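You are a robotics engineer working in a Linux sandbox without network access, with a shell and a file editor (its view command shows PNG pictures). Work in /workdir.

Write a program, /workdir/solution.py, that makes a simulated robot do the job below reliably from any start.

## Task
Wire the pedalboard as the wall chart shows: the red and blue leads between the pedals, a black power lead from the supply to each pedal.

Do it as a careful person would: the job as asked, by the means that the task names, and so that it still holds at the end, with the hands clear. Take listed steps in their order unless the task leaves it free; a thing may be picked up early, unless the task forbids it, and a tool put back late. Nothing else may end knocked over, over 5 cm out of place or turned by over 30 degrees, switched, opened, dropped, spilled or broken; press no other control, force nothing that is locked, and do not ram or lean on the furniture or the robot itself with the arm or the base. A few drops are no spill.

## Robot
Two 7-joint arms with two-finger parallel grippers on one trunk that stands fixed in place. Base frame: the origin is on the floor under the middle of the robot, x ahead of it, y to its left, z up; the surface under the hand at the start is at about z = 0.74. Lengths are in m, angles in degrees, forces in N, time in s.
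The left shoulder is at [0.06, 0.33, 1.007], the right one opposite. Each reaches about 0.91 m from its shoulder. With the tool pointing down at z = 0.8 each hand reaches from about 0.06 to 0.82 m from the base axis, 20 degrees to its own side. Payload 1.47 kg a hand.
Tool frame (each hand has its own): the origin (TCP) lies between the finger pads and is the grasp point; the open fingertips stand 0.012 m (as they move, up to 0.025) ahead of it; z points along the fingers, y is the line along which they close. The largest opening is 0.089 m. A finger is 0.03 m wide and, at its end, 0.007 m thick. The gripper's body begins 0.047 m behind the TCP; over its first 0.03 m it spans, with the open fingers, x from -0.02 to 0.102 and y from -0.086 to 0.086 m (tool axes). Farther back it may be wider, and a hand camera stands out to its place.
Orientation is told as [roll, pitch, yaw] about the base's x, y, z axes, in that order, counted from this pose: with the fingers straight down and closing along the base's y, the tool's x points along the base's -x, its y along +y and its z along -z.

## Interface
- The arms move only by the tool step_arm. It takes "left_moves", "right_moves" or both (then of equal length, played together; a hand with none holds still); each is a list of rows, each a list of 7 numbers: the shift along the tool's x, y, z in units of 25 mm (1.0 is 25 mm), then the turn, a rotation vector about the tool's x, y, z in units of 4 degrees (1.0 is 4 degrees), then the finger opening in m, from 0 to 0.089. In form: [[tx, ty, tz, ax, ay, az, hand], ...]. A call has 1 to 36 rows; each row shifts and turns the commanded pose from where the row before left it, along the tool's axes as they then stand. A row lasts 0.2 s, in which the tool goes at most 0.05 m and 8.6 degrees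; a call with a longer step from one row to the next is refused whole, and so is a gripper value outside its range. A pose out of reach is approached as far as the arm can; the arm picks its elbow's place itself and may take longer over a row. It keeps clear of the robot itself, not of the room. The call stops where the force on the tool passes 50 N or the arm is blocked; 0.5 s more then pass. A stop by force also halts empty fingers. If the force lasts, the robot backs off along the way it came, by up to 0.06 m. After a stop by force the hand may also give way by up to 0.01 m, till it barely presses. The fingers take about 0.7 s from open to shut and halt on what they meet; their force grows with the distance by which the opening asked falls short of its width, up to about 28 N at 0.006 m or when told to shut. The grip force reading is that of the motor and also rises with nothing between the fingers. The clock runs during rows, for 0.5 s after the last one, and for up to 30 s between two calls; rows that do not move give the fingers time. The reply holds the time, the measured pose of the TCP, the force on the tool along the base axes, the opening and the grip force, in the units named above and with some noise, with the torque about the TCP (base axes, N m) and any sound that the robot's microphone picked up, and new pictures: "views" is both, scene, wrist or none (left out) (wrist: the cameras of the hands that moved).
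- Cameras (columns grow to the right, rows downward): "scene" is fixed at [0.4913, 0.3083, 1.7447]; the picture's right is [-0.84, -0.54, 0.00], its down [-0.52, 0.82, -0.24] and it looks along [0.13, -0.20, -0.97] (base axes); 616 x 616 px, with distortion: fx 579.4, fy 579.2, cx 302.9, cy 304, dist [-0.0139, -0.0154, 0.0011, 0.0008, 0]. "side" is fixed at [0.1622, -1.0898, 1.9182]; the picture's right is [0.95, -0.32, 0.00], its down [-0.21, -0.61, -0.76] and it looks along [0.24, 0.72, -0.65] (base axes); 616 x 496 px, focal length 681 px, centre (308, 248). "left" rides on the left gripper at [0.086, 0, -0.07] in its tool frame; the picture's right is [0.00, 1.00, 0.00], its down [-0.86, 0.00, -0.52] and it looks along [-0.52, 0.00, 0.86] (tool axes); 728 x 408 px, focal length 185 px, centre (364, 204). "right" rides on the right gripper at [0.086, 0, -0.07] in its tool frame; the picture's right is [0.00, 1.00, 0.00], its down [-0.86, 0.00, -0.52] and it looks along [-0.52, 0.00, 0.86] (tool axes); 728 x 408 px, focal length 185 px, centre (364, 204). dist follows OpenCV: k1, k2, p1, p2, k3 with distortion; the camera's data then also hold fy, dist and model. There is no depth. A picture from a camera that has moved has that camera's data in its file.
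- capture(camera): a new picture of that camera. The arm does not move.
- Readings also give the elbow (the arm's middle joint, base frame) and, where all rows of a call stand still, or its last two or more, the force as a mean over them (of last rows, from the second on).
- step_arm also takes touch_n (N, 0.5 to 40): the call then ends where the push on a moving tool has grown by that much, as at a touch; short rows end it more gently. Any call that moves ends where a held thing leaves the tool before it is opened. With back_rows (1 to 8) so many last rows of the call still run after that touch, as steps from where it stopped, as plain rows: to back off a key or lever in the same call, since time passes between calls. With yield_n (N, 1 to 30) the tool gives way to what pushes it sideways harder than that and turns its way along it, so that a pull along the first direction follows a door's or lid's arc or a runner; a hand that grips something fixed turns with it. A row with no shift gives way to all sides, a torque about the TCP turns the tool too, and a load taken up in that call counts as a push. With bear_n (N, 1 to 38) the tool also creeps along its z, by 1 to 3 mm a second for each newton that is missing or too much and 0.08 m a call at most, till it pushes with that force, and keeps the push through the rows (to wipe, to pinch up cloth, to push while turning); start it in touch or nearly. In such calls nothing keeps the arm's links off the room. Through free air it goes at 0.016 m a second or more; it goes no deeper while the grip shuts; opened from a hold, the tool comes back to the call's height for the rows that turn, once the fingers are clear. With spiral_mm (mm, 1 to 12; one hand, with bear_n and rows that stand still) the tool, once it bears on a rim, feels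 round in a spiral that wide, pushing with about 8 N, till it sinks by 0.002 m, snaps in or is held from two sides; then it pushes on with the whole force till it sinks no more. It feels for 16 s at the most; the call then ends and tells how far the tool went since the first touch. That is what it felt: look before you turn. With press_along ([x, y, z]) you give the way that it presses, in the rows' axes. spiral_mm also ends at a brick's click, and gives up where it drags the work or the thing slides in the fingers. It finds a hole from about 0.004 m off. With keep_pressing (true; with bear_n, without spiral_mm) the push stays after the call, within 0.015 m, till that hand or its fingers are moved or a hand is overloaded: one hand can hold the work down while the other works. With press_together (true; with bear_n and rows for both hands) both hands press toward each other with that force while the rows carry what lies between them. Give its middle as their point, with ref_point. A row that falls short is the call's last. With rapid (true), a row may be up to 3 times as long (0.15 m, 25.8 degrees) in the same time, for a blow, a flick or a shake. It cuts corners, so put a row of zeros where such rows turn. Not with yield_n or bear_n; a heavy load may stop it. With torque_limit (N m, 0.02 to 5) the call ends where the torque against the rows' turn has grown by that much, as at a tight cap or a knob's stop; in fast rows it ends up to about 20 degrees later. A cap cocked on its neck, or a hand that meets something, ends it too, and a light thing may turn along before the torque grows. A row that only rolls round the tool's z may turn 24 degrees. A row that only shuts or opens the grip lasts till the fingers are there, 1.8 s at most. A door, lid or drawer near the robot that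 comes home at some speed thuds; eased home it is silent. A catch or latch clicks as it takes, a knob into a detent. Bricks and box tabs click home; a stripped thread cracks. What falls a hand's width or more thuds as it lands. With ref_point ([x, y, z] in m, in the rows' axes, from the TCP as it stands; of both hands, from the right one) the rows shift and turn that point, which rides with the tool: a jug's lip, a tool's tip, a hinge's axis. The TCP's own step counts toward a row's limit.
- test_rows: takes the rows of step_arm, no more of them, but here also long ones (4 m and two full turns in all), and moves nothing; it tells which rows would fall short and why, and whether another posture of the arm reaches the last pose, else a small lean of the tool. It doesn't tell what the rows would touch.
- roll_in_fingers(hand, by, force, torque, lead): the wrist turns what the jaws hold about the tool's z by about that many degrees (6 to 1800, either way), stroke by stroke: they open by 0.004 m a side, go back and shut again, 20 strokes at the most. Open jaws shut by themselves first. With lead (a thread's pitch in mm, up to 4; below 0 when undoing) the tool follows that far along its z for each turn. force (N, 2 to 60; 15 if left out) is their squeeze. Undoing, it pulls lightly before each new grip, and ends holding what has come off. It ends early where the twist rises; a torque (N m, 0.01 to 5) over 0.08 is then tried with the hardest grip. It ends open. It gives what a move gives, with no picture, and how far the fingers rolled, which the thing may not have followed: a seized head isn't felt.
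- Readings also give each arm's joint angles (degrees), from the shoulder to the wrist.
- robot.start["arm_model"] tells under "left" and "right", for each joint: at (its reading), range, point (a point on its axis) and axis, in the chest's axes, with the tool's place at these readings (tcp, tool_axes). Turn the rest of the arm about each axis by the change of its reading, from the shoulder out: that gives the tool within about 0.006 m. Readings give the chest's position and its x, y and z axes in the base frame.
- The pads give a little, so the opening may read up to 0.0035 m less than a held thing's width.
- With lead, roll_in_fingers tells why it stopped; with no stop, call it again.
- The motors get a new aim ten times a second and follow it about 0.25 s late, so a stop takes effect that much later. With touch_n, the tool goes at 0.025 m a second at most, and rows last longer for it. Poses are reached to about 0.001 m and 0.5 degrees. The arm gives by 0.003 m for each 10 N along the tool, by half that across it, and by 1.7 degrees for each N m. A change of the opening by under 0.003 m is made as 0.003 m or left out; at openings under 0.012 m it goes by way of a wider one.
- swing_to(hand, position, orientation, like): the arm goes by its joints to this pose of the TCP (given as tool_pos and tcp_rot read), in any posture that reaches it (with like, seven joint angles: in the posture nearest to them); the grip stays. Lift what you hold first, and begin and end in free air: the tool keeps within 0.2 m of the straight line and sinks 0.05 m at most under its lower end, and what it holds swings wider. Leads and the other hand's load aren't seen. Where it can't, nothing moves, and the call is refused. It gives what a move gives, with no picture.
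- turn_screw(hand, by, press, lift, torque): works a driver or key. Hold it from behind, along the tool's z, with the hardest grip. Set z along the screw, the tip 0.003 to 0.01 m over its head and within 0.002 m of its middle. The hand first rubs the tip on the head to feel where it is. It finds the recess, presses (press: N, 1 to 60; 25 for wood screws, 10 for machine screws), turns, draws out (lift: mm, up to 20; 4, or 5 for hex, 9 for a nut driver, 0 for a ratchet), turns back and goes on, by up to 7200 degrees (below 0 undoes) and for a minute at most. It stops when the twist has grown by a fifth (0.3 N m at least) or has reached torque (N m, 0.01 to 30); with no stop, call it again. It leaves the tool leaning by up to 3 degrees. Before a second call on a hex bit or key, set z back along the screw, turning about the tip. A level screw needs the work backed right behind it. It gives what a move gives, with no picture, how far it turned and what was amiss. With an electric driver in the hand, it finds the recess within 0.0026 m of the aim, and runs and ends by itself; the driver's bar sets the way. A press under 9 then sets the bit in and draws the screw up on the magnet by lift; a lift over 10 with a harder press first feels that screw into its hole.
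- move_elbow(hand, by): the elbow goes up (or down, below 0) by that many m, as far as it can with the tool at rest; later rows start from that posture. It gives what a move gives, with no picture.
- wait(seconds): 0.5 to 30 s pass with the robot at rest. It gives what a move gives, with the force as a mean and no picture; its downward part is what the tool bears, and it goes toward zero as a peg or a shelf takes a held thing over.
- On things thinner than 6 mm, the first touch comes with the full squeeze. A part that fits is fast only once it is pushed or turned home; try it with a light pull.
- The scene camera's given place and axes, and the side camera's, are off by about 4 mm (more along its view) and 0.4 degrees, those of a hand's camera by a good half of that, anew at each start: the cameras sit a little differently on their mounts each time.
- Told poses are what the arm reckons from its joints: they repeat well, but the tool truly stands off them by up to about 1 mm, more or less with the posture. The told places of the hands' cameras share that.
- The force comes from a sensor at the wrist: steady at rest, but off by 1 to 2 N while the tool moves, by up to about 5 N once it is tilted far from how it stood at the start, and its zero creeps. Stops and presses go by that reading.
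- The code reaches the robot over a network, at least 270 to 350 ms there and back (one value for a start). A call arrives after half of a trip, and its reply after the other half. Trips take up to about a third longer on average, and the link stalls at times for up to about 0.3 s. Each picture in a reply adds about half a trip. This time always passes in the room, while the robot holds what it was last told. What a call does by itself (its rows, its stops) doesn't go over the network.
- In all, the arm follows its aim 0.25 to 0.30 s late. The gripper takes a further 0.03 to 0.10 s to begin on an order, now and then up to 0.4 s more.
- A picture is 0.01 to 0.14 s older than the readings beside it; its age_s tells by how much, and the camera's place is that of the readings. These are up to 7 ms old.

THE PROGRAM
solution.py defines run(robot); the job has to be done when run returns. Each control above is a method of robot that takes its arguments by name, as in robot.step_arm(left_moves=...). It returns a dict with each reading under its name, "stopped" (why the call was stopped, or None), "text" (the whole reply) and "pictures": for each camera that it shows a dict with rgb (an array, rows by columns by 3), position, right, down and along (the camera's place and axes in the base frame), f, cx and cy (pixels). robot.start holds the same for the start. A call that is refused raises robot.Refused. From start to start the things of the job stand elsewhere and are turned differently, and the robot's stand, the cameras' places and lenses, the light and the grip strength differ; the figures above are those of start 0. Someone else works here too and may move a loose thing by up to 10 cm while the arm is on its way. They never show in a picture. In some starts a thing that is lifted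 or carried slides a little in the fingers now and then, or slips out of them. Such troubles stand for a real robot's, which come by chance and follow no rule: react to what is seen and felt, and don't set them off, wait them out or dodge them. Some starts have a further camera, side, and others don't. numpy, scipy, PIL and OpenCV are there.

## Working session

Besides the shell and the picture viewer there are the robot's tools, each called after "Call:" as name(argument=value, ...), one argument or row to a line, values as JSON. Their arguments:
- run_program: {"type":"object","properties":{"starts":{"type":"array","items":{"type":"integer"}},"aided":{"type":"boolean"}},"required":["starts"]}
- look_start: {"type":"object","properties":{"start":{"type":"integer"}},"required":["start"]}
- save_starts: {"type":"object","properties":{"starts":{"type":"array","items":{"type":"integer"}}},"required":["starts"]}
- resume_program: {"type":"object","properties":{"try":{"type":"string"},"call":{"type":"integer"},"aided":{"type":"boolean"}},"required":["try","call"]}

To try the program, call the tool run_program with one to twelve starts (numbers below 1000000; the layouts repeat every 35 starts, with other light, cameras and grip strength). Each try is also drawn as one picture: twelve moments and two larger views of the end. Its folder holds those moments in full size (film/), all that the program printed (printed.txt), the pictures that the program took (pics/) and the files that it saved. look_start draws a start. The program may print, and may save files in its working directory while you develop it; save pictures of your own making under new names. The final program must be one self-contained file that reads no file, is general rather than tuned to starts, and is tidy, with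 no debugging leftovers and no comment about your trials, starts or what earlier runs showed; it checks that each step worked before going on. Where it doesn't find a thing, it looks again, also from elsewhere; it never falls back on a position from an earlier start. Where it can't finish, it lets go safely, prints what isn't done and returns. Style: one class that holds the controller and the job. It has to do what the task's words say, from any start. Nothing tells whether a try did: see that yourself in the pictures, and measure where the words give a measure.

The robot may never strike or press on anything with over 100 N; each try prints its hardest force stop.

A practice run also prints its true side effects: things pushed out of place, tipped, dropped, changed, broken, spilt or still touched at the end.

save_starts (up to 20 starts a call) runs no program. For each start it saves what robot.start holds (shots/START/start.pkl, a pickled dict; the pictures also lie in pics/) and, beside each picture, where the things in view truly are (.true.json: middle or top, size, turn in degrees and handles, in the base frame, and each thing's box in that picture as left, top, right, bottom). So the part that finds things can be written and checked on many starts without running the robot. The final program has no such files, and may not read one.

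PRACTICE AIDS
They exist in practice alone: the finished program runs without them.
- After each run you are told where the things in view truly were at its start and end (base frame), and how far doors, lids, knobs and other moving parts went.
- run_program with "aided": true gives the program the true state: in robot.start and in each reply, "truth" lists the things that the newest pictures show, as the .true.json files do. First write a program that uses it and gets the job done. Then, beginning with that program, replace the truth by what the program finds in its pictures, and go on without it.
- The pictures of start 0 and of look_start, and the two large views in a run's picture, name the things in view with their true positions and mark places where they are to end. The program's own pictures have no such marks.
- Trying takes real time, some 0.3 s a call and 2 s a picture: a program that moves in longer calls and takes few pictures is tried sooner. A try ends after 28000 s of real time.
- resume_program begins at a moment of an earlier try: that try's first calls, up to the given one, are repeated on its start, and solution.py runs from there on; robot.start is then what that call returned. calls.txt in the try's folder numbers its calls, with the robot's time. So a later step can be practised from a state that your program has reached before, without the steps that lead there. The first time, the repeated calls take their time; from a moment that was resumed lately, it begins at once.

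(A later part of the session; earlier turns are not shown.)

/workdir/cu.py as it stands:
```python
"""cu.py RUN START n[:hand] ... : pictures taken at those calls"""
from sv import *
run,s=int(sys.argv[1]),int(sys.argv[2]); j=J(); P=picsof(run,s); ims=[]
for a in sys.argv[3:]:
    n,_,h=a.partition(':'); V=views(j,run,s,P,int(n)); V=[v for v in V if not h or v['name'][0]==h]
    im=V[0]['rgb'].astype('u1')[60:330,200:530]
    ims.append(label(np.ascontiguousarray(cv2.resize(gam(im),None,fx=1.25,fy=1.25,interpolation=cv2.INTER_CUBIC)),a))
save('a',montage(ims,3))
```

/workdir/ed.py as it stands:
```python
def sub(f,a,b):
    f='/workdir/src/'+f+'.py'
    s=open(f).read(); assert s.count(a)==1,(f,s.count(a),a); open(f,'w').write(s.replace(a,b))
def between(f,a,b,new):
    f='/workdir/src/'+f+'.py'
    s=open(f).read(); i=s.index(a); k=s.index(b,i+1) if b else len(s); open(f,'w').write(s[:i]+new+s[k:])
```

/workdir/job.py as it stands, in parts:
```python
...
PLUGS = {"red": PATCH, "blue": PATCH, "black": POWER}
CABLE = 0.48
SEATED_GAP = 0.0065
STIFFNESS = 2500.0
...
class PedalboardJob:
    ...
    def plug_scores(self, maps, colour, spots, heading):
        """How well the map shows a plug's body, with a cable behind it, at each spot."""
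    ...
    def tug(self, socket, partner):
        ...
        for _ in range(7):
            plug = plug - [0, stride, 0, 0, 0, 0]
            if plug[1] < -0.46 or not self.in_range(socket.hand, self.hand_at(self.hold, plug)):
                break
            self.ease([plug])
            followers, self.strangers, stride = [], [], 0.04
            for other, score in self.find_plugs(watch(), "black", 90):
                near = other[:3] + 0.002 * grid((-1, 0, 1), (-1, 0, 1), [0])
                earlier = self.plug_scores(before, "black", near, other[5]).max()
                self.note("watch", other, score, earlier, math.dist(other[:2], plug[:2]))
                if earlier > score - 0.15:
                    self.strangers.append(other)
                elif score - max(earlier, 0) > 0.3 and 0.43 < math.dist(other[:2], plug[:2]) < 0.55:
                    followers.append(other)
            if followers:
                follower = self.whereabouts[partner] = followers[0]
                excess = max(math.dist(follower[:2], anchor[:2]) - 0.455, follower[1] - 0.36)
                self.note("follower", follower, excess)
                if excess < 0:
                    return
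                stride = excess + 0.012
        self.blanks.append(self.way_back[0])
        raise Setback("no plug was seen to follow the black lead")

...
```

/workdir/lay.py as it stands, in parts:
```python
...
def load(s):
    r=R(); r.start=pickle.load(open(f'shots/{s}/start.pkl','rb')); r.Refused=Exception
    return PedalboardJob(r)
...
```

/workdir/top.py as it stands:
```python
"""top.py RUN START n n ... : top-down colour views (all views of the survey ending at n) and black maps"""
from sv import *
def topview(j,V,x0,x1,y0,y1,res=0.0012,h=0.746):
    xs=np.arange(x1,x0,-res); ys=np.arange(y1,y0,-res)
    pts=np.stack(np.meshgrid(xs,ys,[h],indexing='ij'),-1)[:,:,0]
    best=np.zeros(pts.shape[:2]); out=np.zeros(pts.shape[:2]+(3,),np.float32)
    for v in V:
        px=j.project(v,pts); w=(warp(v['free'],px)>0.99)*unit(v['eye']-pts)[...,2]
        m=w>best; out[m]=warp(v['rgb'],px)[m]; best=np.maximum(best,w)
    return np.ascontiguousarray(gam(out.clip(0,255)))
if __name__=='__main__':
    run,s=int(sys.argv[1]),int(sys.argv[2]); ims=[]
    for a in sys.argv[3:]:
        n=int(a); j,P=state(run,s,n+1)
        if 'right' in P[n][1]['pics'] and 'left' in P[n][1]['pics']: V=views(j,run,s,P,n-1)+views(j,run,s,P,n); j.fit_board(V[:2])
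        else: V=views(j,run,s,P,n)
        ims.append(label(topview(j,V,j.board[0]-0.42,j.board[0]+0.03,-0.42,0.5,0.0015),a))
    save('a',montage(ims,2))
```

```bash
cd /workdir; python scan.py 034 | cut -c1-170; grep -h eased runs/034*/notes.txt | grep -c "force on"; grep -v " at \[\|holding\|refit\|watch\|eased" runs/034_start208/notes.txt | sed -n '28,70p' | cut -c1-170
```

```text
== start202 layout 27 calls 291 t 734 tries 10 pulls 0
== start203 layout 28 calls 308 t 771 tries 11 pulls 0
== start204 layout 29 calls 327 t 829 tries 12 pulls 0
== start205 layout 30 calls 306 t 724 tries 10 pulls 0
== start206 layout 31 calls 326 t 826 tries 11 pulls 0
   147 t=361 SETBACK the plug did not snap into supply 3
== start207 layout 32 calls 356 t 893 tries 15 pulls 2
   42 t=116 SETBACK the fingers landed on something beside the red plug
   220 t=553 SETBACK the fingers landed on something beside the black plug
== start208 layout 33 calls 356 t 860 tries 16 pulls 2
   213 t=507 SETBACK the black plug is no longer there
   221 t=525 SETBACK the black plug is no longer there
   231 t=551 SETBACK the fingers landed on something beside the black plug
   253 t=609 SETBACK the fingers landed on something beside the black plug
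== start209 layout 34 calls 327 t 837 tries 12 pulls 0
   54 t=149 SETBACK the plug binds in the mouth of compressor IN
== start283 layout 3 calls 297 t 723 tries 10 pulls 0
== start294 layout 14 calls 322 t 812 tries 12 pulls 1
   15 t=49 SETBACK the fingers landed on something beside the red plug
0
120 t=276 merits (523 -75) 4.56 (494 -219) 4.45 (404 -157) 4.07 (419 -435) 3.19 (506 -24) 2.55 (511 -2) 2.55 (538 290) 2.45 (497 428) 2.34 (406 -129) 2.32 (394 355) 2.07
120 t=276 plan [523.3 -75.5 746.0 0.0 0.0 282.0] right [  0.   0. 180.] True
123 t=285 fits [523.3 -75.5 746.0 0.0 0.0 282.0] [523.4 -73.2 746.0 0.0 0.0 282.0] 0.75674087
125 t=291 landed [522.1 -67.3 766.5 0.0 0.0 -258.0] [-0.0 -0.0 -1.3 0.1 0.0 0.1]
126 t=292 grasp [523.4 -73.2 746.0 0.0 0.0 282.0] 0.0120
131 t=301 follower [494.8 398.5 746.0 0.0 0.0 90.0] 0.0558
133 t=307 follower [496.3 329.5 746.0 0.0 0.0 90.0] -0.0096
152 t=360 sockets [709.7 138.4 740.0 0.0 0.0 7.3] 4/0.92 4/0.83 4/0.88 4/0.82 3/0.73 [(109, 0.41, 2.0, 1.0), (113, 0.42, 2.0, 1.0)]
152 t=360 socket tuner 9V
152 t=360 merits (493 331) 5.86 (541 151) 1.40 (495 -219) 1.35 (519 46) 1.03 (363 176) 0.96 (295 -308) 0.44 (519 4) 0.35 (394 355) -0.60 (538 292) -0.62 (406 -162) -1.96
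152 t=360 plan [493.7 331.0 746.0 0.0 0.0 90.0] left [  0.   0. 180.] True
155 t=369 fits [493.7 331.0 746.0 0.0 0.0 90.0] [493.7 329.0 746.0 0.0 0.0 90.0] 0.8379771
157 t=375 landed [493.7 323.0 766.5 0.0 0.0 270.0] [0.2 -0.1 1.3 0.1 0.2 -0.1]
158 t=376 grasp [493.7 329.0 746.0 0.0 0.0 90.0] 0.0120
179 t=423 sockets [710.2 138.3 740.0 0.0 0.0 7.2] 4/0.67 2/0.81 4/0.85 4/0.84 3/0.79 3/0.71 [(124, 0.46, 2.0, 1.0), (120, 0.45, 2.0, 1.0)]
179 t=423 socket supply 2
179 t=423 merits (494 -219) 4.46 (405 -157) 4.07 (533 110) 2.66 (537 292) 2.49 (407 -129) 2.22 (534 250) 2.10 (395 353) 2.08 (539 122) 2.07 (272 128) 1.74 (357 145) 0.23
179 t=423 plan [494.2 -219.5 746.0 0.0 0.0 264.0] right [  0.   0. 180.] True
182 t=431 fits [494.2 -219.5 746.0 0.0 0.0 264.0] [495.0 -218.0 746.0 0.0 0.0 264.0] 0.6391171
184 t=438 landed [495.6 -212.1 766.5 0.0 0.0 -276.0] [0.1 -0.4 0.5 -0.1 0.2 0.1]
185 t=439 grasp [495.0 -218.0 746.0 0.0 0.0 264.0] 0.0120
190 t=447 follower [534.7 202.0 746.0 0.0 0.0 72.0] -0.1580
209 t=497 sockets [711.4 138.8 740.0 0.0 0.0 7.1] 4/0.90 4/0.73 3/0.93 4/0.86 2/0.75 5/0.69 4/0.81 [(125, 0.5, 3.0, 0.0), (121, 0.49, 3.0, 0.0)]
209 t=497 socket compressor 9V
209 t=497 merits (537 209) 4.95 (531 190) 4.16 (534 257) 2.59 (559 -20) 0.47 (267 98) -0.01 (414 -441) -0.09 (459 -431) -0.33 (394 356) -0.89 (405 -159) -1.85 (400 -134) 
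209 t=497 plan [537.4 209.5 746.0 0.0 0.0 66.0] left [  0.   0. 180.] True
213 t=507 SETBACK the black plug is no longer there
217 t=515 sockets [710.5 138.5 740.0 0.0 0.0 7.4] 4/0.95 4/0.75 4/0.88 3/0.85 4/0.76 4/0.66 4/0.73 12/-0.48 [(137, 0.51, -1.0, -0.0), (136, 0.5, -1.0, -0.0)]
217 t=515 socket compressor 9V
217 t=515 merits (532 188) 3.86 (536 262) 2.49 (544 137) 1.33 (362 175) 1.02 (353 130) 0.71 (296 -308) 0.44 (415 -440) -0.30 (395 355) -0.87 (406 -160) -1.99 (406 -131) -
217 t=515 plan [532.0 188.5 746.0 0.0 0.0 96.0] left [  0.   0. 180.] True
221 t=525 SETBACK the black plug is no longer there
225 t=534 sockets [710.8 138.3 740.0 0.0 0.0 7.3] 3/0.67 3/0.78 4/0.88 4/0.87 2/0.84 2/0.66 4/0.67 -3/-0.46 [(121, 0.45, 0.0, -0.0), (123, 0.46, 0.0, -0.0)]
225 t=534 socket compressor 9V
225 t=534 merits (535 256) 3.35 (533 202) 3.29 (361 191) 1.06 (349 139) 0.94 (362 140) 0.88 (293 128) 0.44 (392 479) 0.17 (394 353) -0.92 (404 -159) -1.85 (406 -131) -3.0
225 t=534 plan [535.3 256.0 746.0 0.0 0.0 84.0] left [  0.   0. 180.] True
228 t=543 fits [535.3 256.0 746.0 0.0 0.0 84.0] [533.8 255.0 746.0 0.0 0.0 90.0] 0.62014514
230 t=548 landed [533.8 249.0 766.5 0.0 0.0 270.0] [1.0 0.7 3.9 0.2 0.1 -0.2]
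231 t=551 SETBACK the fingers landed on something beside the black plug
235 t=561 sockets [710.5 138.7 740.0 0.0 0.0 7.3] 4/0.93 3/0.75 4/0.90 3/0.90 3/0.75 1/0.58 4/0.81 4/-0.42 [(130, 0.5, -0.0, 0.0), (125, 0.48, -0.0, 0.0)]
235 t=561 socket compressor 9V
235 t=561 merits (534 256) 5.77 (537 218) 2.99 (533 191) 1.16 (359 113) 0.71 (527 203) 0.59 (558 -20) 0.25 (269 93) -0.10 (413 -441) -0.11 (393 355) -0.71 (404 -157) -1.8
235 t=561 pull [535.0 256.0 746.0 0.0 0.0 84.0] [514.5 133.2 746.0 0.0 0.0 72.0] left 27
```

```bash
cd /workdir && grep -v " at \[\|holding\|refit\|eased" runs/034_start208/notes.txt | awk '$1>=186 && $1<=191' | cut -c1-150; grep -v " at \[\|holding\|refit\|watch\|eased" runs/034_start208/notes.txt | sed -n '71,92p' | cut -c1-150; python top.py 034 208 179 209 243 265
```

```text
190 t=447 watch [393.7 355.0 746.0 0.0 0.0 90.0] 0.92973953 0.9563125 0.6119
190 t=447 watch [534.7 202.0 746.0 0.0 0.0 72.0] 0.7425487 0.17696178 0.4517
190 t=447 watch [404.2 -158.0 746.0 0.0 0.0 270.0] 0.70911366 0.9576669 0.1294
190 t=447 watch [534.7 251.5 746.0 0.0 0.0 78.0] 0.6275571 -0.09348665 0.5011
190 t=447 watch [302.2 130.0 746.0 0.0 0.0 78.0] 0.5821754 0.22984774 0.4254
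190 t=447 watch [407.2 -128.0 746.0 0.0 0.0 78.0] 0.48660612 0.49397352 0.1500
190 t=447 watch [324.7 134.5 746.0 0.0 0.0 120.0] 0.48458943 0.0388757 0.4197
190 t=447 watch [534.7 118.0 746.0 0.0 0.0 78.0] 0.48325422 0.27593243 0.3681
190 t=447 watch [546.7 271.0 746.0 0.0 0.0 78.0] 0.4526418 0.11103863 0.5215
190 t=447 watch [512.2 -104.0 746.0 0.0 0.0 72.0] 0.42211404 -0.0048275264 0.1449
190 t=447 follower [534.7 202.0 746.0 0.0 0.0 72.0] -0.1580
238 t=572 pulling [-0.1 -0.6 -0.5 -0.2 0.0 -0.0]
239 t=573 pulling 0.0029
241 t=579 pulled [-0.2 -0.5 12.3 -0.2 0.0 0.0] 0.0024
247 t=592 sockets [710.7 138.6 740.0 0.0 0.0 7.4] 3/0.91 2/0.79 4/0.88 3/0.86 2/0.77 3/0.61 4/0.75 11/-0.48 [(135, 0.5, 0.0, -0.0), (135, 0.5, 0.0, -0
247 t=592 socket compressor 9V
247 t=592 merits (532 194) 2.46 (545 134) 1.34 (364 173) 1.09 (349 128) 1.05 (358 134) 0.61 (299 -308) 0.44 (415 -440) -0.29 (394 355) -0.88 (406 -160
247 t=592 plan [532.2 194.5 746.0 0.0 0.0 102.0] left [  0.   0. 180.] True
250 t=602 fits [532.2 194.5 746.0 0.0 0.0 102.0] [532.8 194.6 746.0 0.0 0.0 102.0] 0.5718529
252 t=607 landed [534.1 188.7 766.5 0.0 0.0 282.0] [-0.1 -0.5 9.9 0.0 -0.1 0.0]
253 t=609 SETBACK the fingers landed on something beside the black plug
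257 t=620 sockets [710.7 138.3 740.0 0.0 0.0 7.4] 3/0.63 3/0.86 3/0.89 3/0.87 3/0.78 2/0.66 3/0.68 -3/-0.47 [(136, 0.51, 0.0, -0.0), (130, 0.48, -0.0,
257 t=620 socket compressor 9V
257 t=620 merits (524 193) 4.24 (533 204) 2.54 (362 193) 0.81 (265 122) 0.64 (356 148) 0.63 (554 -2) 0.55 (275 116) 0.31 (395 353) -0.90 (404 -157) -1
257 t=620 pull [524.7 193.0 746.0 0.0 0.0 84.0] [510.1 140.4 746.0 0.0 0.0 69.0] left 27
260 t=630 pulling [0.5 0.3 -1.0 0.2 0.1 0.2]
261 t=631 pulling 0.0029
263 t=637 pulled [-0.0 -0.4 11.9 0.0 -0.2 -0.1] 0.0029
269 t=650 sockets [710.6 138.9 740.0 0.0 0.0 7.3] 4/0.89 3/0.75 3/0.90 3/0.85 5/0.73 2/0.61 4/0.81 -0/-0.42 [(124, 0.48, -0.0, 1.0), (123, 0.48, -0.0,
269 t=650 socket compressor 9V
269 t=650 merits (511 139) 5.42 (532 -111) 0.96 (355 110) 0.77 (559 -21) 0.76 (340 113) 0.53 (413 -441) -0.12 (268 -325) -0.47 (394 355) -1.10 (404 -1
269 t=650 plan [511.1 139.0 746.0 0.0 0.0 60.0] left [  0.   0. 180.] True
272 t=659 fits [511.1 139.0 746.0 0.0 0.0 60.0] [509.4 137.0 746.0 0.0 0.0 66.0] 0.7402251Traceback (most recent call last):
  File "/workdir/top.py", line 15, in <module>
    if 'right' in P[n][1]['pics'] and 'left' in P[n][1]['pics']: V=views(j,run,s,P,n-1)+views(j,run,s,P,n); j.fit_board(V[:2])
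                  ~^^^
KeyError: 243
```

```bash
cd /workdir && python top.py 034 208 179 209 247 269 && cp view/a.png view/b.png && python cu.py 34 208 211 212 227 228 249 250
```

```text
(no output)
```

View /workdir/view/b.png

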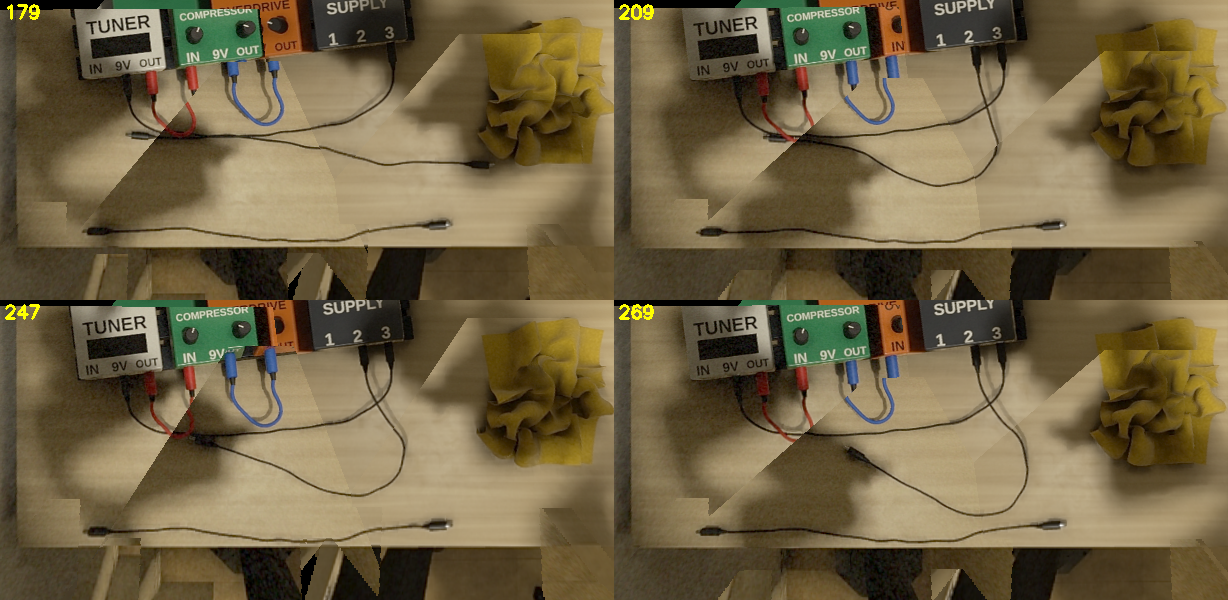

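```bash
cd /workdir && cat > fo.py <<'EOF'
import glob,re,collections,numpy as np
ds=[]
for f in sorted(glob.glob('runs/03[0-9]*/notes.txt')):
    G=collections.defaultdict(list)
    for l in open(f):
        w=l.replace('[',' ').replace(']',' ').split()
        if w[2]=='watch': G[int(w[0])].append([float(w[i]) for i in (3,4,9,10,11)])
    for n,c in G.items():
        F=[x for x in c if not x[3]>x[2]-0.15 and x[2]-max(x[3],0)>0.3 and 0.43<x[4]<0.55]
        if not F: print(f[5:17],n,'none'); continue
        b=min(F,key=lambda x:abs(x[4]-0.5)-0.05*x[2]); ds.append(b[4])
        if len(F)>1: print(f[5:17],n,'same' if b is F[0] else 'DIFF',np.round(F,2).tolist())
print(len(ds),np.percentile(ds,[0,2,10,50,90,100]))
EOF
python fo.py
```

```text
031_start175 314 none
031_start177 127 same [[412.3, 389.5, 0.95, -0.81, 0.5], [409.3, 329.5, 0.45, -0.58, 0.44], [182.8, 329.5, 0.39, -0.17, 0.51]]
031_start177 245 same [[311.8, 349.0, 0.87, 0.08, 0.5], [199.3, 338.5, 0.46, 0.08, 0.51]]
031_start219 129 same [[518.3, 359.5, 0.85, -0.29, 0.5], [510.8, 335.5, 0.3, -0.2, 0.48]]
032_start191 158 DIFF [[537.4, 280.0, 0.61, 0.21, 0.51], [552.4, 263.5, 0.53, -0.24, 0.5]]
032_start197 203 same [[468.4, 299.5, 0.89, -0.21, 0.5], [457.9, 241.0, 0.58, -0.35, 0.45]]
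032_start200 180 same [[523.4, 266.5, 0.72, -0.04, 0.5], [287.9, 136.0, 0.48, 0.09, 0.43]]
034_start202 129 same [[527.6, 254.5, 0.87, -0.17, 0.5], [538.1, 185.5, 0.75, 0.13, 0.44]]
034_start206 162 same [[457.6, 349.0, 0.96, -0.59, 0.5], [460.6, 275.5, 0.46, -0.0, 0.43]]
034_start207 247 none
034_start208 190 DIFF [[534.7, 202.0, 0.74, 0.18, 0.45], [534.7, 251.5, 0.63, -0.09, 0.5], [546.7, 271.0, 0.45, 0.11, 0.52]]
034_start209 149 same [[532.3, 263.5, 0.83, -0.02, 0.5], [520.3, 205.0, 0.4, -0.39, 0.44]]
034_start294 158 same [[462.9, 280.0, 0.95, -0.42, 0.5], [474.9, 313.0, 0.91, -0.16, 0.53]]
143 [0.456    0.491928 0.4957   0.5011   0.50368  0.5061  ]
```

```bash
cd /workdir && cat > e2.py <<'EOF'
from ed import *
sub('d_job','''                earlier = self.plug_scores(before, "black", near, other[5]).max()
''','''                earlier = self.plug_scores(before, "black", near, other[5]).max()
                span = math.dist(other[:2], plug[:2])
''')
sub('d_job','''score - max(earlier, 0) > 0.3 and 0.43 < math.dist(other[:2], plug[:2]) < 0.55:
                    followers.append(other)
            if followers:
                follower = self.whereabouts[partner] = followers[0]
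''','''score - max(earlier, 0) > 0.3 and -0.07 < span - SPAN < 0.05:
                    followers.append((abs(span - SPAN) - 0.05 * score, other))
            if followers:
                follower = self.whereabouts[partner] = min(followers, key=lambda option: option[0])[1]
''')
sub('a_head','CABLE = 0.48\n','CABLE, SPAN = 0.48, 0.5                          # a power lead: its cable, and from plug to plug\n')
EOF
python e2.py
for x in "031 175 149" "031 175 299" "034 206 147" "031 182 40" "032 191 68" "031 183 307" "034 209 54"; do set -- $x; echo "== $x"; awk -v n=$3 '$1<=n && $1>=n-24' runs/$1_start$2/notes.txt | grep " at \[\|holding\|grasp\|landed\|refit" | cut -c1-110; done
```

```text
== 031 175 149
129 t=302 refit [725.0 93.8 740.0 0.0 0.0 2.9] [-2.3 2.7 0.0 0.0 0.0 0.0] [(42, 0.71, -2.0, 3.0), (43, 0.73, -
131 t=306 at [-4.6 -1.6 -0.4] [-0.6 -2.1  0.5]  ): the force on the tool changed
132 t=317 at [ 7.4 -3.7  3.3] [-3.7 -1.1 -4.8]  ): it sank and bears again, or i
132 t=317 at [ 7.4 -3.7  3.3] [-3.7 -1.1 -4.8]  ): it sank and bears again, or i
137 t=327 holding [ 0.4  0.4 19.2]
137 t=327 at [ 6.  -3.9 -1. ] [ 0.9  0.6 -1.2]  
139 t=329 at [ 7.9 -3.6 -1.9] [-19.3  -4.1   5.6]  
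140 t=330 holding [ 0.3  0.6 19.2]
140 t=330 at [ 7.6 -3.7 -2. ] [ 0.7  0.6 -2.7]  
142 t=332 at [ 7.9 -3.5 -1.7] [-18.6  -4.2   2.2]  
144 t=335 at [-10.4  -3.8  -1. ] [-0.1 -0.2 -0.3]  
== 031 175 299
279 t=664 refit [731.6 93.2 740.0 0.0 0.0 4.2] [-2.5 1.7 0.0 0.0 0.0 -0.2] [(50, 0.54, -2.0, 1.0), (50, 0.54, 
281 t=668 at [-3.7 -2.1 -0.3] [-0.5 -2.2  0.1]  ): the force on the tool changed
282 t=686 at [ 0.3 -2.2  0.8] [-5.4 -2.7 -1.1]  
282 t=686 at [ 0.3 -2.2  0.8] [-5.4 -2.7 -1.1]  
287 t=696 holding [-0.1  0.  19.9]
287 t=696 at [-0.5 -2.2 -1.1] [ 1.   0.4 -1.7]  
289 t=698 at [ 5.1 -2.4 -3. ] [-19.5  -6.6   2.6]  
290 t=699 holding [-1.   0.1 20.4]
290 t=699 at [ 4.9 -2.4 -3.2] [ 2.3  0.9 -4.8]  
292 t=701 at [ 6.9 -3.  -3.1] [-11.4  -3.9  -9.7]  
294 t=704 at [-9.9 -2.8 -0.6] [ 0.3 -0.3 -0.6]  
== 034 206 147
127 t=314 refit [667.5 136.3 740.0 0.0 0.0 7.1] [-2.4 -1.9 0.0 0.0 0.0 -0.3] [(45, 0.61, -1.0, -2.0), (45, 0.6
129 t=318 at [-3.8  0.3  0.3] [-1.  -0.3  0.2]  ): the force on the tool changed
130 t=328 at [ 8.6 -1.1  3.1] [-4.  -2.1 -4.4]  ): it sank and bears again, or i
130 t=328 at [ 8.6 -1.1  3.1] [-4.  -2.1 -4.4]  ): it sank and bears again, or i
135 t=338 holding [-2.  -0.8 21.4]
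135 t=338 at [ 7.2 -1.6 -0.7] [ 0.5 -0.6 -0.8]  
137 t=340 at [ 9.7 -1.6 -0.9] [-17.4  -6.    4.5]  
138 t=342 holding [-1.9 -1.  21.4]
138 t=342 at [ 9.6 -1.6 -1. ] [ 0.5 -0.4 -1.7]  
140 t=344 at [ 9.5 -1.4 -1.3] [-18.5  -5.3   4.7]  
142 t=347 at [-10.8  -1.8  -0.6] [-0.5 -0.5 -0.5]  
== 031 182 40
17 t=57 refit [736.8 125.3 740.0 0.0 0.0 3.2] [-2.3 0.3 0.0 0.0 0.0 -0.1] [(56, 0.71, -2.0, 0.0), (58, 0.73, -
19 t=61 at [ 0.7 -0.  -1. ] [-1.1 -0.3 -0.6]  : the force on the tool changed 
20 t=71 at [16.7 -1.2 -0.1] [-1.3 -0.7 -1.8]  : it sank and bears again, or is
20 t=71 at [16.7 -1.2 -0.1] [-1.3 -0.7 -1.8]  : it sank and bears again, or is
22 t=73 at [16.9 -0.9 -0.7] [ 0.7 -0.3 -0.4]  : the force on the tool changed 
26 t=82 holding [-2.5 -2.8 18.8]
26 t=82 at [16.8 -1.  -0.7] [ 2.8  0.4 -1.2]  
28 t=84 at [28.1 -0.2 -1.1] [-13.2   1.8   0.6]  
30 t=86 holding [-2.3 -2.4 20.8]
30 t=86 at [28.2 -0.2 -1.2] [ 3.1  2.5 -2.8]  
32 t=89 at [31.8 -0.1 -1. ] [-18.4   1.4   4.2]  
33 t=90 holding [-2.4 -2.4 20.7]
33 t=90 at [31.8 -0.1 -0.9] [ 0.6  2.9 -0.8]  
35 t=92 at [35.9  0.5 -0.8] [-15.9   2.3   1.9]  
37 t=94 at [35.8  0.5 -0.7] [-2.5  2.1  0.7]  : the force on the tool changed 
== 032 191 68
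45 t=126 refit [739.2 147.3 740.0 0.0 0.0 -2.0] [-2.7 -0.4 0.0 0.0 0.0 0.1] [(63, 0.73, -3.0, -0.0), (64, 0.74
47 t=131 at [ 4.3 -1.  -1.5] [ 0.3 -1.6 -1.1]  : the force on the tool changed 
48 t=139 at [15.4 -1.8 -0.5] [-0.5 -1.1 -0.4]  : it sank and bears again, or is
48 t=139 at [15.4 -1.8 -0.5] [-0.5 -1.1 -0.4]  : it sank and bears again, or is
50 t=142 at [15.4 -1.6 -0.9] [ 0.8  0.1 -0.3]  : the force on the tool changed 
55 t=152 holding [-3.6 -3.2 20.2]
55 t=152 at [15.4 -1.6 -0.9] [ 2.8  0.1 -0.6]  
57 t=154 at [25.6 -0.4 -1.3] [-22.7   1.1   6.2]  
58 t=156 holding [-3.3 -2.7 21. ]
58 t=156 at [25.7 -0.4 -1.3] [ 3.4  1.6 -0.9]  
60 t=158 at [28.6 -0.6 -1.1] [-17.3   1.7   1.1]  
61 t=159 holding [-2.9 -2.6 20.9]
61 t=159 at [28.6 -0.5 -1.2] [ 3.3  1.7 -1.4]  
63 t=161 at [30.9 -0.1 -1.1] [-19.7   3.3   3.3]  
65 t=164 at [30.6 -0.  -1. ] [-2.8  1.2  1.5]  : the force on the tool changed 
== 031 183 307
284 t=712 landed [363.8 320.0 766.5 0.0 0.0 264.0] [-0.2 0.8 1.2 0.2 0.1 0.1]
285 t=713 grasp [364.5 326.0 746.0 0.0 0.0 84.0] 0.0119
287 t=718 refit [602.4 136.3 740.0 0.0 0.0 0.8] [-2.2 1.1 0.0 0.0 0.0 -0.0] [(75, 0.54, -2.0, 1.0), (77, 0.55,
289 t=722 at [ 0.5 -0.5  0.1] [ 0.8  0.1 -0.2]  : the force on the tool changed 
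290 t=738 at [2.4 0.3 2.2] [-0.5  0.  -0.1]  : it sank and bears again, or is
290 t=738 at [2.4 0.3 2.2] [-0.5  0.  -0.1]  : it sank and bears again, or is
295 t=747 holding [-4.7 -4.4 23.1]
295 t=747 at [ 1.1 -0.7 -1.5] [ 0.7  0.1 -0.5]  
297 t=750 at [ 4.5 -0.9 -3. ] [-22.6   2.3   4.5]  
298 t=751 holding [-4.9 -4.2 23.3]
298 t=751 at [ 4.2 -0.6 -3.4] [ 1.3 -0.1 -6. ]  
300 t=753 at [ 4.1 -0.6 -3.5] [-23.7   2.9   0.7]  
302 t=756 at [-10.   -0.7  -0.3] [ 0.2 -0.2  0. ]  
== 034 209 54
42 t=118 landed [467.5 253.8 768.9 0.0 -7.5 42.0] [0.1 -0.3 1.0 -0.1 0.3 -0.1]
43 t=120 grasp [464.9 251.5 748.8 0.0 7.5 222.0] 0.0140
45 t=126 refit [710.5 180.7 740.0 0.0 0.0 0.4] [-1.7 -0.3 0.0 0.0 0.0 -0.2] [(58, 0.69, -2.0, -1.0), (58, 0.69
47 t=130 at [-2.4  0.3 -1.2] [-1.  -1.1 -0.7]  : the force on the tool changed 
48 t=134 at [ 6.  -1.1 -1.1] [-1.2 -0.9 -0.8]  : it sank and bears again, or is
48 t=134 at [ 6.  -1.1 -1.1] [-1.2 -0.9 -0.8]  : it sank and bears again, or is
50 t=136 at [ 5.8 -1.6 -0.8] [ 0.  -0.8 -1.3]  : the force on the tool changed 
```

```bash
cd /workdir && head -16 runs/034_start294/notes.txt | cut -c1-150; head -8 runs/032_start224/notes.txt | cut -c1-150; python top.py 034 294 9 19 && cp view/a.png view/b.png; python top.py 034 207 36 46 && python - <<'EOF'
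import cv2,numpy as np
a,b=cv2.imread('/workdir/view/a.png'),cv2.imread('/workdir/view/b.png')
cv2.imwrite('/workdir/view/b.png',np.vstack([b,a]))
EOF
```

```text
5 t=17 calibrated [718.2 97.6 740.0 0.0 0.0 4.9] [(456, 0.61, -1.0, 7.0), (458, 0.62, -1.0, 7.0)] [0.4 1.9 -1.3 -0.0 0.0 -0.0] [1.7 -0.6 0.3 -0.0 0.0 
9 t=32 sockets [722.1 97.7 740.0 0.0 0.0 4.7] [(121, 0.47, 4.0, 0.0), (121, 0.47, 4.0, 0.0)]
9 t=32 socket tuner OUT
9 t=32 plan [609.6 172.0 747.0 0.0 0.0 276.0] left [  0.   0. 180.] True
12 t=40 fits [609.6 172.0 747.0 0.0 0.0 276.0] [608.1 173.5 747.0 0.0 0.0 276.0] 0.8742761
14 t=46 landed [607.4 179.5 766.5 0.0 0.0 96.0] [0.6 0.2 3.6 -0.2 0.0 0.3]
15 t=49 SETBACK the fingers landed on something beside the red plug
19 t=59 sockets [719.9 98.0 740.0 0.0 0.0 5.2] 2/-0.23 [(132, 0.54, -2.0, 0.0), (128, 0.53, -2.0, 0.0)]
19 t=59 socket tuner OUT
19 t=59 pull [608.9 173.5 747.0 0.0 0.0 276.0] [598.5 232.4 747.0 0.0 0.0 -75.0] left 12
22 t=70 pulling [0.5 0.1 0.6 0.3 -0.1 0.2]
23 t=71 pulling 0.0043
26 t=86 pulled [-0.4 0.6 12.2 -0.1 0.2 0.2] 0.0043
32 t=100 sockets [720.1 97.7 740.0 0.0 0.0 5.2] 9/-0.41 [(92, 0.35, 0.0, -0.0), (98, 0.38, 2.0, -0.0)]
32 t=100 socket tuner OUT
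32 t=100 plan [489.1 224.5 747.0 0.0 0.0 294.0] left [  0.   0. 180.] True
5 t=18 calibrated [719.0 96.8 740.0 0.0 0.0 4.9] [(235, 0.31, 5.0, 0.0), (423, 0.57, 12.0, -0.0)] [1.8 0.7 -8.1 -0.0 -0.0 -0.0] [1.6 1.0 2.5 0.0 -0.0 
9 t=32 sockets [722.1 96.6 740.0 0.0 0.0 4.8] [(99, 0.38, 3.0, -0.0), (91, 0.35, 3.0, -0.0)]
9 t=32 socket tuner OUT
9 t=32 plan [609.6 172.0 747.0 0.0 0.0 276.0] left [  0.   0. 180.] True
12 t=41 fits [609.6 172.0 747.0 0.0 0.0 276.0] [608.1 172.0 747.0 0.0 0.0 276.0] 0.9002827
14 t=47 landed [607.5 178.0 766.5 0.0 0.0 96.0] [0.4 -0.4 3.4 -0.2 -0.1 0.1]
15 t=49 grasp [608.1 172.0 747.0 0.0 0.0 276.0] 0.0140
17 t=56 refit [719.2 96.2 740.0 0.0 0.0 4.9] [-3.2 -0.7 0.0 0.0 0.0 0.1] [(60, 0.7, -3.0, -0.0), (61, 0.71, -3.0, -0.0)]
```

```bash
cd /workdir && ls shots/0 shots/0/pics 2>/dev/null | head -20; cat > mv.py <<'EOF'
import glob,re,json,numpy as np
def truth(l):
    T={}
    for f in glob.glob(f'shots/{l}/**/*.true.json',recursive=True):
        d=json.load(open(f)); d=d if isinstance(d,list) else d.get('things',d)
        for t in d:
            if 'plug' in t['name']: T[tuple(np.round(t['middle'][:2],3))]=t['name']
    return np.array(list(T))*1e3
for f in sorted(glob.glob('runs/0[23][0-9]*/notes.txt')):
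    run=int(f[5:8]); s=int(re.findall(r'start(\d+)',f)[0])
    if run<29 or run==33: continue
    T=truth(s%35); out=[]; sock=None; B=[]; seen=set()
    for l in open(f):
        w=l.replace('[',' ').replace(']',' ').split()
        if w[2]=='socket': sock=' '.join(w[3:])
        if w[2] in('sockets','refit'): B.append([int(w[0]),float(w[3]),float(w[4])])
        if w[2]=='fits' and sock in('tuner OUT','compressor OUT','supply 1','supply 2','supply 3') and sock not in seen:
            seen.add(sock); p=np.array([float(w[9]),float(w[10])]); d=np.linalg.norm(T-p,axis=1).min()
            if d>22: out.append(f'{sock}:{d:.0f}')
    B=np.array(B); j=np.linalg.norm(np.diff(B[:,1:],axis=0),axis=1)
    if out or j.max()>12: print(run,s,out,'board jump %.0f at %d'%(j.max(),B[j.argmax()+1,0]))
EOF
python mv.py
```

```text
shots/0:
pics
start.pkl

shots/0/pics:
000_left.json
000_left.png
000_left.true.json
000_right.json
000_right.png
000_right.true.json
000_scene.json
000_scene.png
000_scene.true.json
000_side.json
000_side.png
000_side.true.jsonTraceback (most recent call last):
  File "/workdir/mv.py", line 12, in <module>
    T=truth(s%35); out=[]; sock=None; B=[]; seen=set()
  File "/workdir/mv.py", line 7, in truth
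    if 'plug' in t['name']: T[tuple(np.round(t['middle'][:2],3))]=t['name']
                                             ~^^^^^^^^^^
KeyError: 'middle'
```

```bash
cd /workdir && python -c "
import json;d=json.load(open('shots/0/pics/000_scene.true.json'));print(type(d), d[1] if isinstance(d,list) else list(d))" | cut -c1-400
```

```text
<class 'dict'> ['time_s', 'things']
```

```bash
cd /workdir && python -c "
import json;d=json.load(open('shots/0/pics/000_scene.true.json'));print(d['things'][1])" | cut -c1-400; sed -i "s/t\['middle'\]\[:2\]/(t.get('centre') or t.get('center') or t.get('middle_m') or [v for k,v in t.items() if isinstance(v,list) and len(v)==3][0])[:2]/" mv.py && python mv.py
```

```text
{'name': 'red patch plug', 'centre': [0.593, 0.388, 0.747], 'size': [0.014, 0.014, 0.07], 'yaw': -11.0, 'tilt': 90, 'foot_top_z': [0.74, 0.754], 'box': [210, 435, 239, 469]}
29 199 [] board jump 13 at 72
29 222 [] board jump 37 at 228
34 207 ['supply 2:64', 'supply 1:61'] board jump 5 at 214
```

```bash
cd /workdir && grep -v " at \[\|holding\|refit\|watch\|eased" runs/034_start207/notes.txt | awk '$1>=140' | cut -c1-150 | head -40; grep sockets runs/034_start207/notes.txt | cut -d' ' -f1 | tr '\n' ' '
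```

```text
156 t=398 sockets [765.3 134.1 740.0 0.0 0.0 -9.6] 4/0.86 5/0.63 5/0.87 5/0.91 [(122, 0.48, 3.0, -2.0), (124, 0.49, 3.0, -2.0)]
156 t=398 socket supply 3
156 t=398 merits (574 -163) 4.66 (505 -296) 4.23 (474 -146) 4.20 (484 -150) 3.52 (496 213) 2.78 (595 350) 2.66 (507 175) 2.58 (547 358) 2.40 (507 140)
156 t=398 plan [574.8 -164.0 746.0 0.0 0.0 270.0] right [  0.   0. 180.] True
159 t=406 fits [574.8 -164.0 746.0 0.0 0.0 270.0] [574.8 -162.0 746.0 0.0 0.0 270.0] 0.6730102
161 t=412 landed [574.8 -156.0 766.5 0.0 0.0 -270.0] [0.0 -0.5 0.6 0.0 0.2 0.1]
162 t=413 grasp [574.8 -162.0 746.0 0.0 0.0 270.0] 0.0120
167 t=422 follower [595.8 308.5 746.0 0.0 0.0 84.0] -0.0515
187 t=472 sockets [766.4 133.7 740.0 0.0 0.0 -9.1] 3/0.49 4/0.71 5/0.89 5/0.95 3/0.84 [(107, 0.42, 4.0, -1.0), (105, 0.42, 4.0, -1.0)]
187 t=472 socket tuner 9V
187 t=472 merits (595 311) 4.90 (506 -296) 1.37 (517 32) 0.91 (415 215) 0.85 (511 5) 0.38 (547 359) -0.60 (497 213) -0.60 (508 175) -1.27 (506 139) -1
187 t=472 plan [595.4 311.5 746.0 0.0 0.0 96.0] left [  0.   0. 180.] True
190 t=480 fits [595.4 311.5 746.0 0.0 0.0 96.0] [597.1 311.0 746.0 0.0 0.0 96.0] 0.77775395
192 t=486 landed [597.7 305.0 766.5 0.0 0.0 276.0] [-0.0 -0.0 1.0 0.0 0.1 -0.2]
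193 t=487 grasp [597.1 311.0 746.0 0.0 0.0 96.0] 0.0115
214 t=537 sockets [768.2 133.3 740.0 0.0 0.0 -9.8] 4/0.72 3/0.72 4/0.92 4/0.93 4/0.76 5/0.58 [(105, 0.41, 5.0, -1.0), (106, 0.42, 5.0, -1.0)]
214 t=537 socket supply 2
214 t=537 merits (471 -146) 4.41 (505 -296) 4.27 (496 215) 2.77 (507 139) 2.74 (507 175) 2.50 (547 358) 2.40 (505 -267) 2.32 (456 482) 2.18 (804 482) 
214 t=537 plan [471.2 -146.0 746.0 0.0 0.0 258.0] right [  0.   0. 180.] True
217 t=545 fits [471.2 -146.0 746.0 0.0 0.0 258.0] [483.0 -149.7 746.0 0.0 0.0 252.0] 0.49649677
219 t=551 landed [484.8 -144.0 766.5 0.0 0.0 -288.0] [0.3 -0.0 10.5 0.0 0.0 0.2]
220 t=553 SETBACK the fingers landed on something beside the black plug
224 t=564 sockets [767.1 133.8 740.0 0.0 0.0 -9.6] 5/0.69 3/0.69 4/0.88 4/0.92 4/0.79 6/0.69 11/-0.40 [(110, 0.43, -1.0, 1.0), (101, 0.39, -1.0, 1.0)]
224 t=564 socket supply 2
224 t=564 merits (506 -296) 4.23 (471 -147) 4.19 (483 -151) 3.58 (497 213) 2.78 (494 -78) 2.65 (507 176) 2.50 (548 358) 2.40 (507 137) 2.38 (701 244) 
224 t=564 pull [506.1 -296.0 746.0 0.0 0.0 276.0] [500.7 -256.4 746.0 0.0 0.0 -84.0] right 27
227 t=574 pulling [-0.0 0.0 -0.3 0.1 0.1 0.0]
228 t=575 pulling 0.0029
230 t=581 pulled [0.2 -0.2 11.9 -0.1 -0.2 0.1] 0.0029
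236 t=595 sockets [767.4 133.6 740.0 0.0 0.0 -9.6] 3/0.39 4/0.65 4/0.85 5/0.90 3/0.80 4/0.57 4/-0.25 [(123, 0.48, 0.0, -0.0), (126, 0.49, 0.0, -0.0)]
236 t=595 socket supply 2
236 t=595 merits (497 -239) 4.38 (471 -147) 4.37 (572 37) 4.32 (579 84) 3.01 (480 -91) 3.00 (491 222) 2.79 (476 -120) 2.49 (546 358) 2.40 (617 227) 2.
236 t=595 plan [497.4 -239.0 746.0 0.0 0.0 276.0] right [  0.   0. 180.] True
239 t=604 fits [497.4 -239.0 746.0 0.0 0.0 276.0] [497.2 -238.5 746.0 0.0 0.0 276.0] 0.7682969
241 t=610 landed [496.6 -232.5 766.5 0.0 0.0 -264.0] [-0.4 -0.7 0.7 0.0 0.1 0.1]
242 t=611 grasp [497.2 -238.5 746.0 0.0 0.0 276.0] 0.0120
249 t=623 follower [504.9 194.5 746.0 0.0 0.0 96.0] -0.1655
269 t=676 sockets [768.9 133.1 740.0 0.0 0.0 -9.4] 4/0.68 4/0.70 4/0.93 4/0.93 3/0.82 6/0.56 5/0.77 [(116, 0.46, 4.0, -0.0), (110, 0.43, 4.0, -0.0)]
269 t=676 socket compressor 9V
269 t=676 merits (503 200) 4.55 (507 172) 3.36 (509 142) 2.23 (471 -57) 0.88 (474 -36) 0.82 (803 481) 0.73 (459 485) 0.45 (546 358) -0.69 (470 -147) -
9 36 46 58 74 102 129 156 187 214 224 236 269 296 327 353 
```

```bash
cd /workdir && python top.py 034 207 9 46 58 214; grep -v " at \[\|holding\|refit\|watch\|eased" runs/034_start207/notes.txt | awk '$1>=36 && $1<76' | cut -c1-150
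```

```text
36 t=97 sockets [763.5 134.6 740.0 0.0 0.0 -9.4] 4/0.98 [(128, 0.51, 3.0, -1.0), (127, 0.5, 3.0, -1.0)]
36 t=97 socket compressor IN
36 t=97 plan [514.5 302.5 747.0 0.0 0.0 180.0] left [0. 0. 0.] False
39 t=108 fits [514.5 302.5 747.0 0.0 0.0 180.0] [516.0 302.5 748.8 0.0 7.5 180.0] 0.7481206
41 t=114 landed [519.4 302.5 768.9 0.0 7.5 180.0] [-0.5 1.0 4.4 0.0 0.0 -0.1]
42 t=116 SETBACK the fingers landed on something beside the red plug
46 t=125 sockets [763.1 134.9 740.0 0.0 0.0 -9.2] 4/0.33 -3/-0.42 [(123, 0.48, -0.0, 0.0), (121, 0.47, -0.0, 0.0)]
46 t=125 socket compressor IN
46 t=125 pull [517.1 269.5 746.0 0.0 0.0 84.0] [514.2 229.6 746.0 0.0 0.0 90.0] left 27
49 t=136 pulling [-0.0 0.2 -0.5 0.0 0.0 0.1]
50 t=138 pulling 0.0029
52 t=144 pulled [0.3 -0.1 12.6 0.0 0.0 0.1] 0.0029
58 t=156 sockets [763.3 134.8 740.0 0.0 0.0 -9.3] 4/0.62 -3/-0.42 [(137, 0.53, 0.0, -0.0), (129, 0.5, 0.0, -0.0)]
58 t=156 socket compressor IN
58 t=156 plan [514.3 293.5 747.0 0.0 0.0 186.0] left [0. 0. 0.] False
61 t=166 fits [514.3 293.5 747.0 0.0 0.0 186.0] [515.8 293.5 748.8 0.0 7.5 186.0] 0.77362156
63 t=172 landed [519.2 293.9 768.9 0.0 7.5 186.0] [0.1 -0.4 1.1 0.0 -0.1 0.1]
64 t=174 grasp [515.8 293.5 748.8 0.0 7.5 186.0] 0.0141
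74 t=205 sockets [762.9 134.8 740.0 0.0 0.0 -9.2] 4/0.85 25/-0.42 [(106, 0.42, -0.0, -0.0), (107, 0.42, -0.0, -0.0)]
74 t=205 socket compressor IN
74 t=205 plan [540.9 232.0 747.0 0.0 0.0 228.0] left [  0.   0. 180.] True
```

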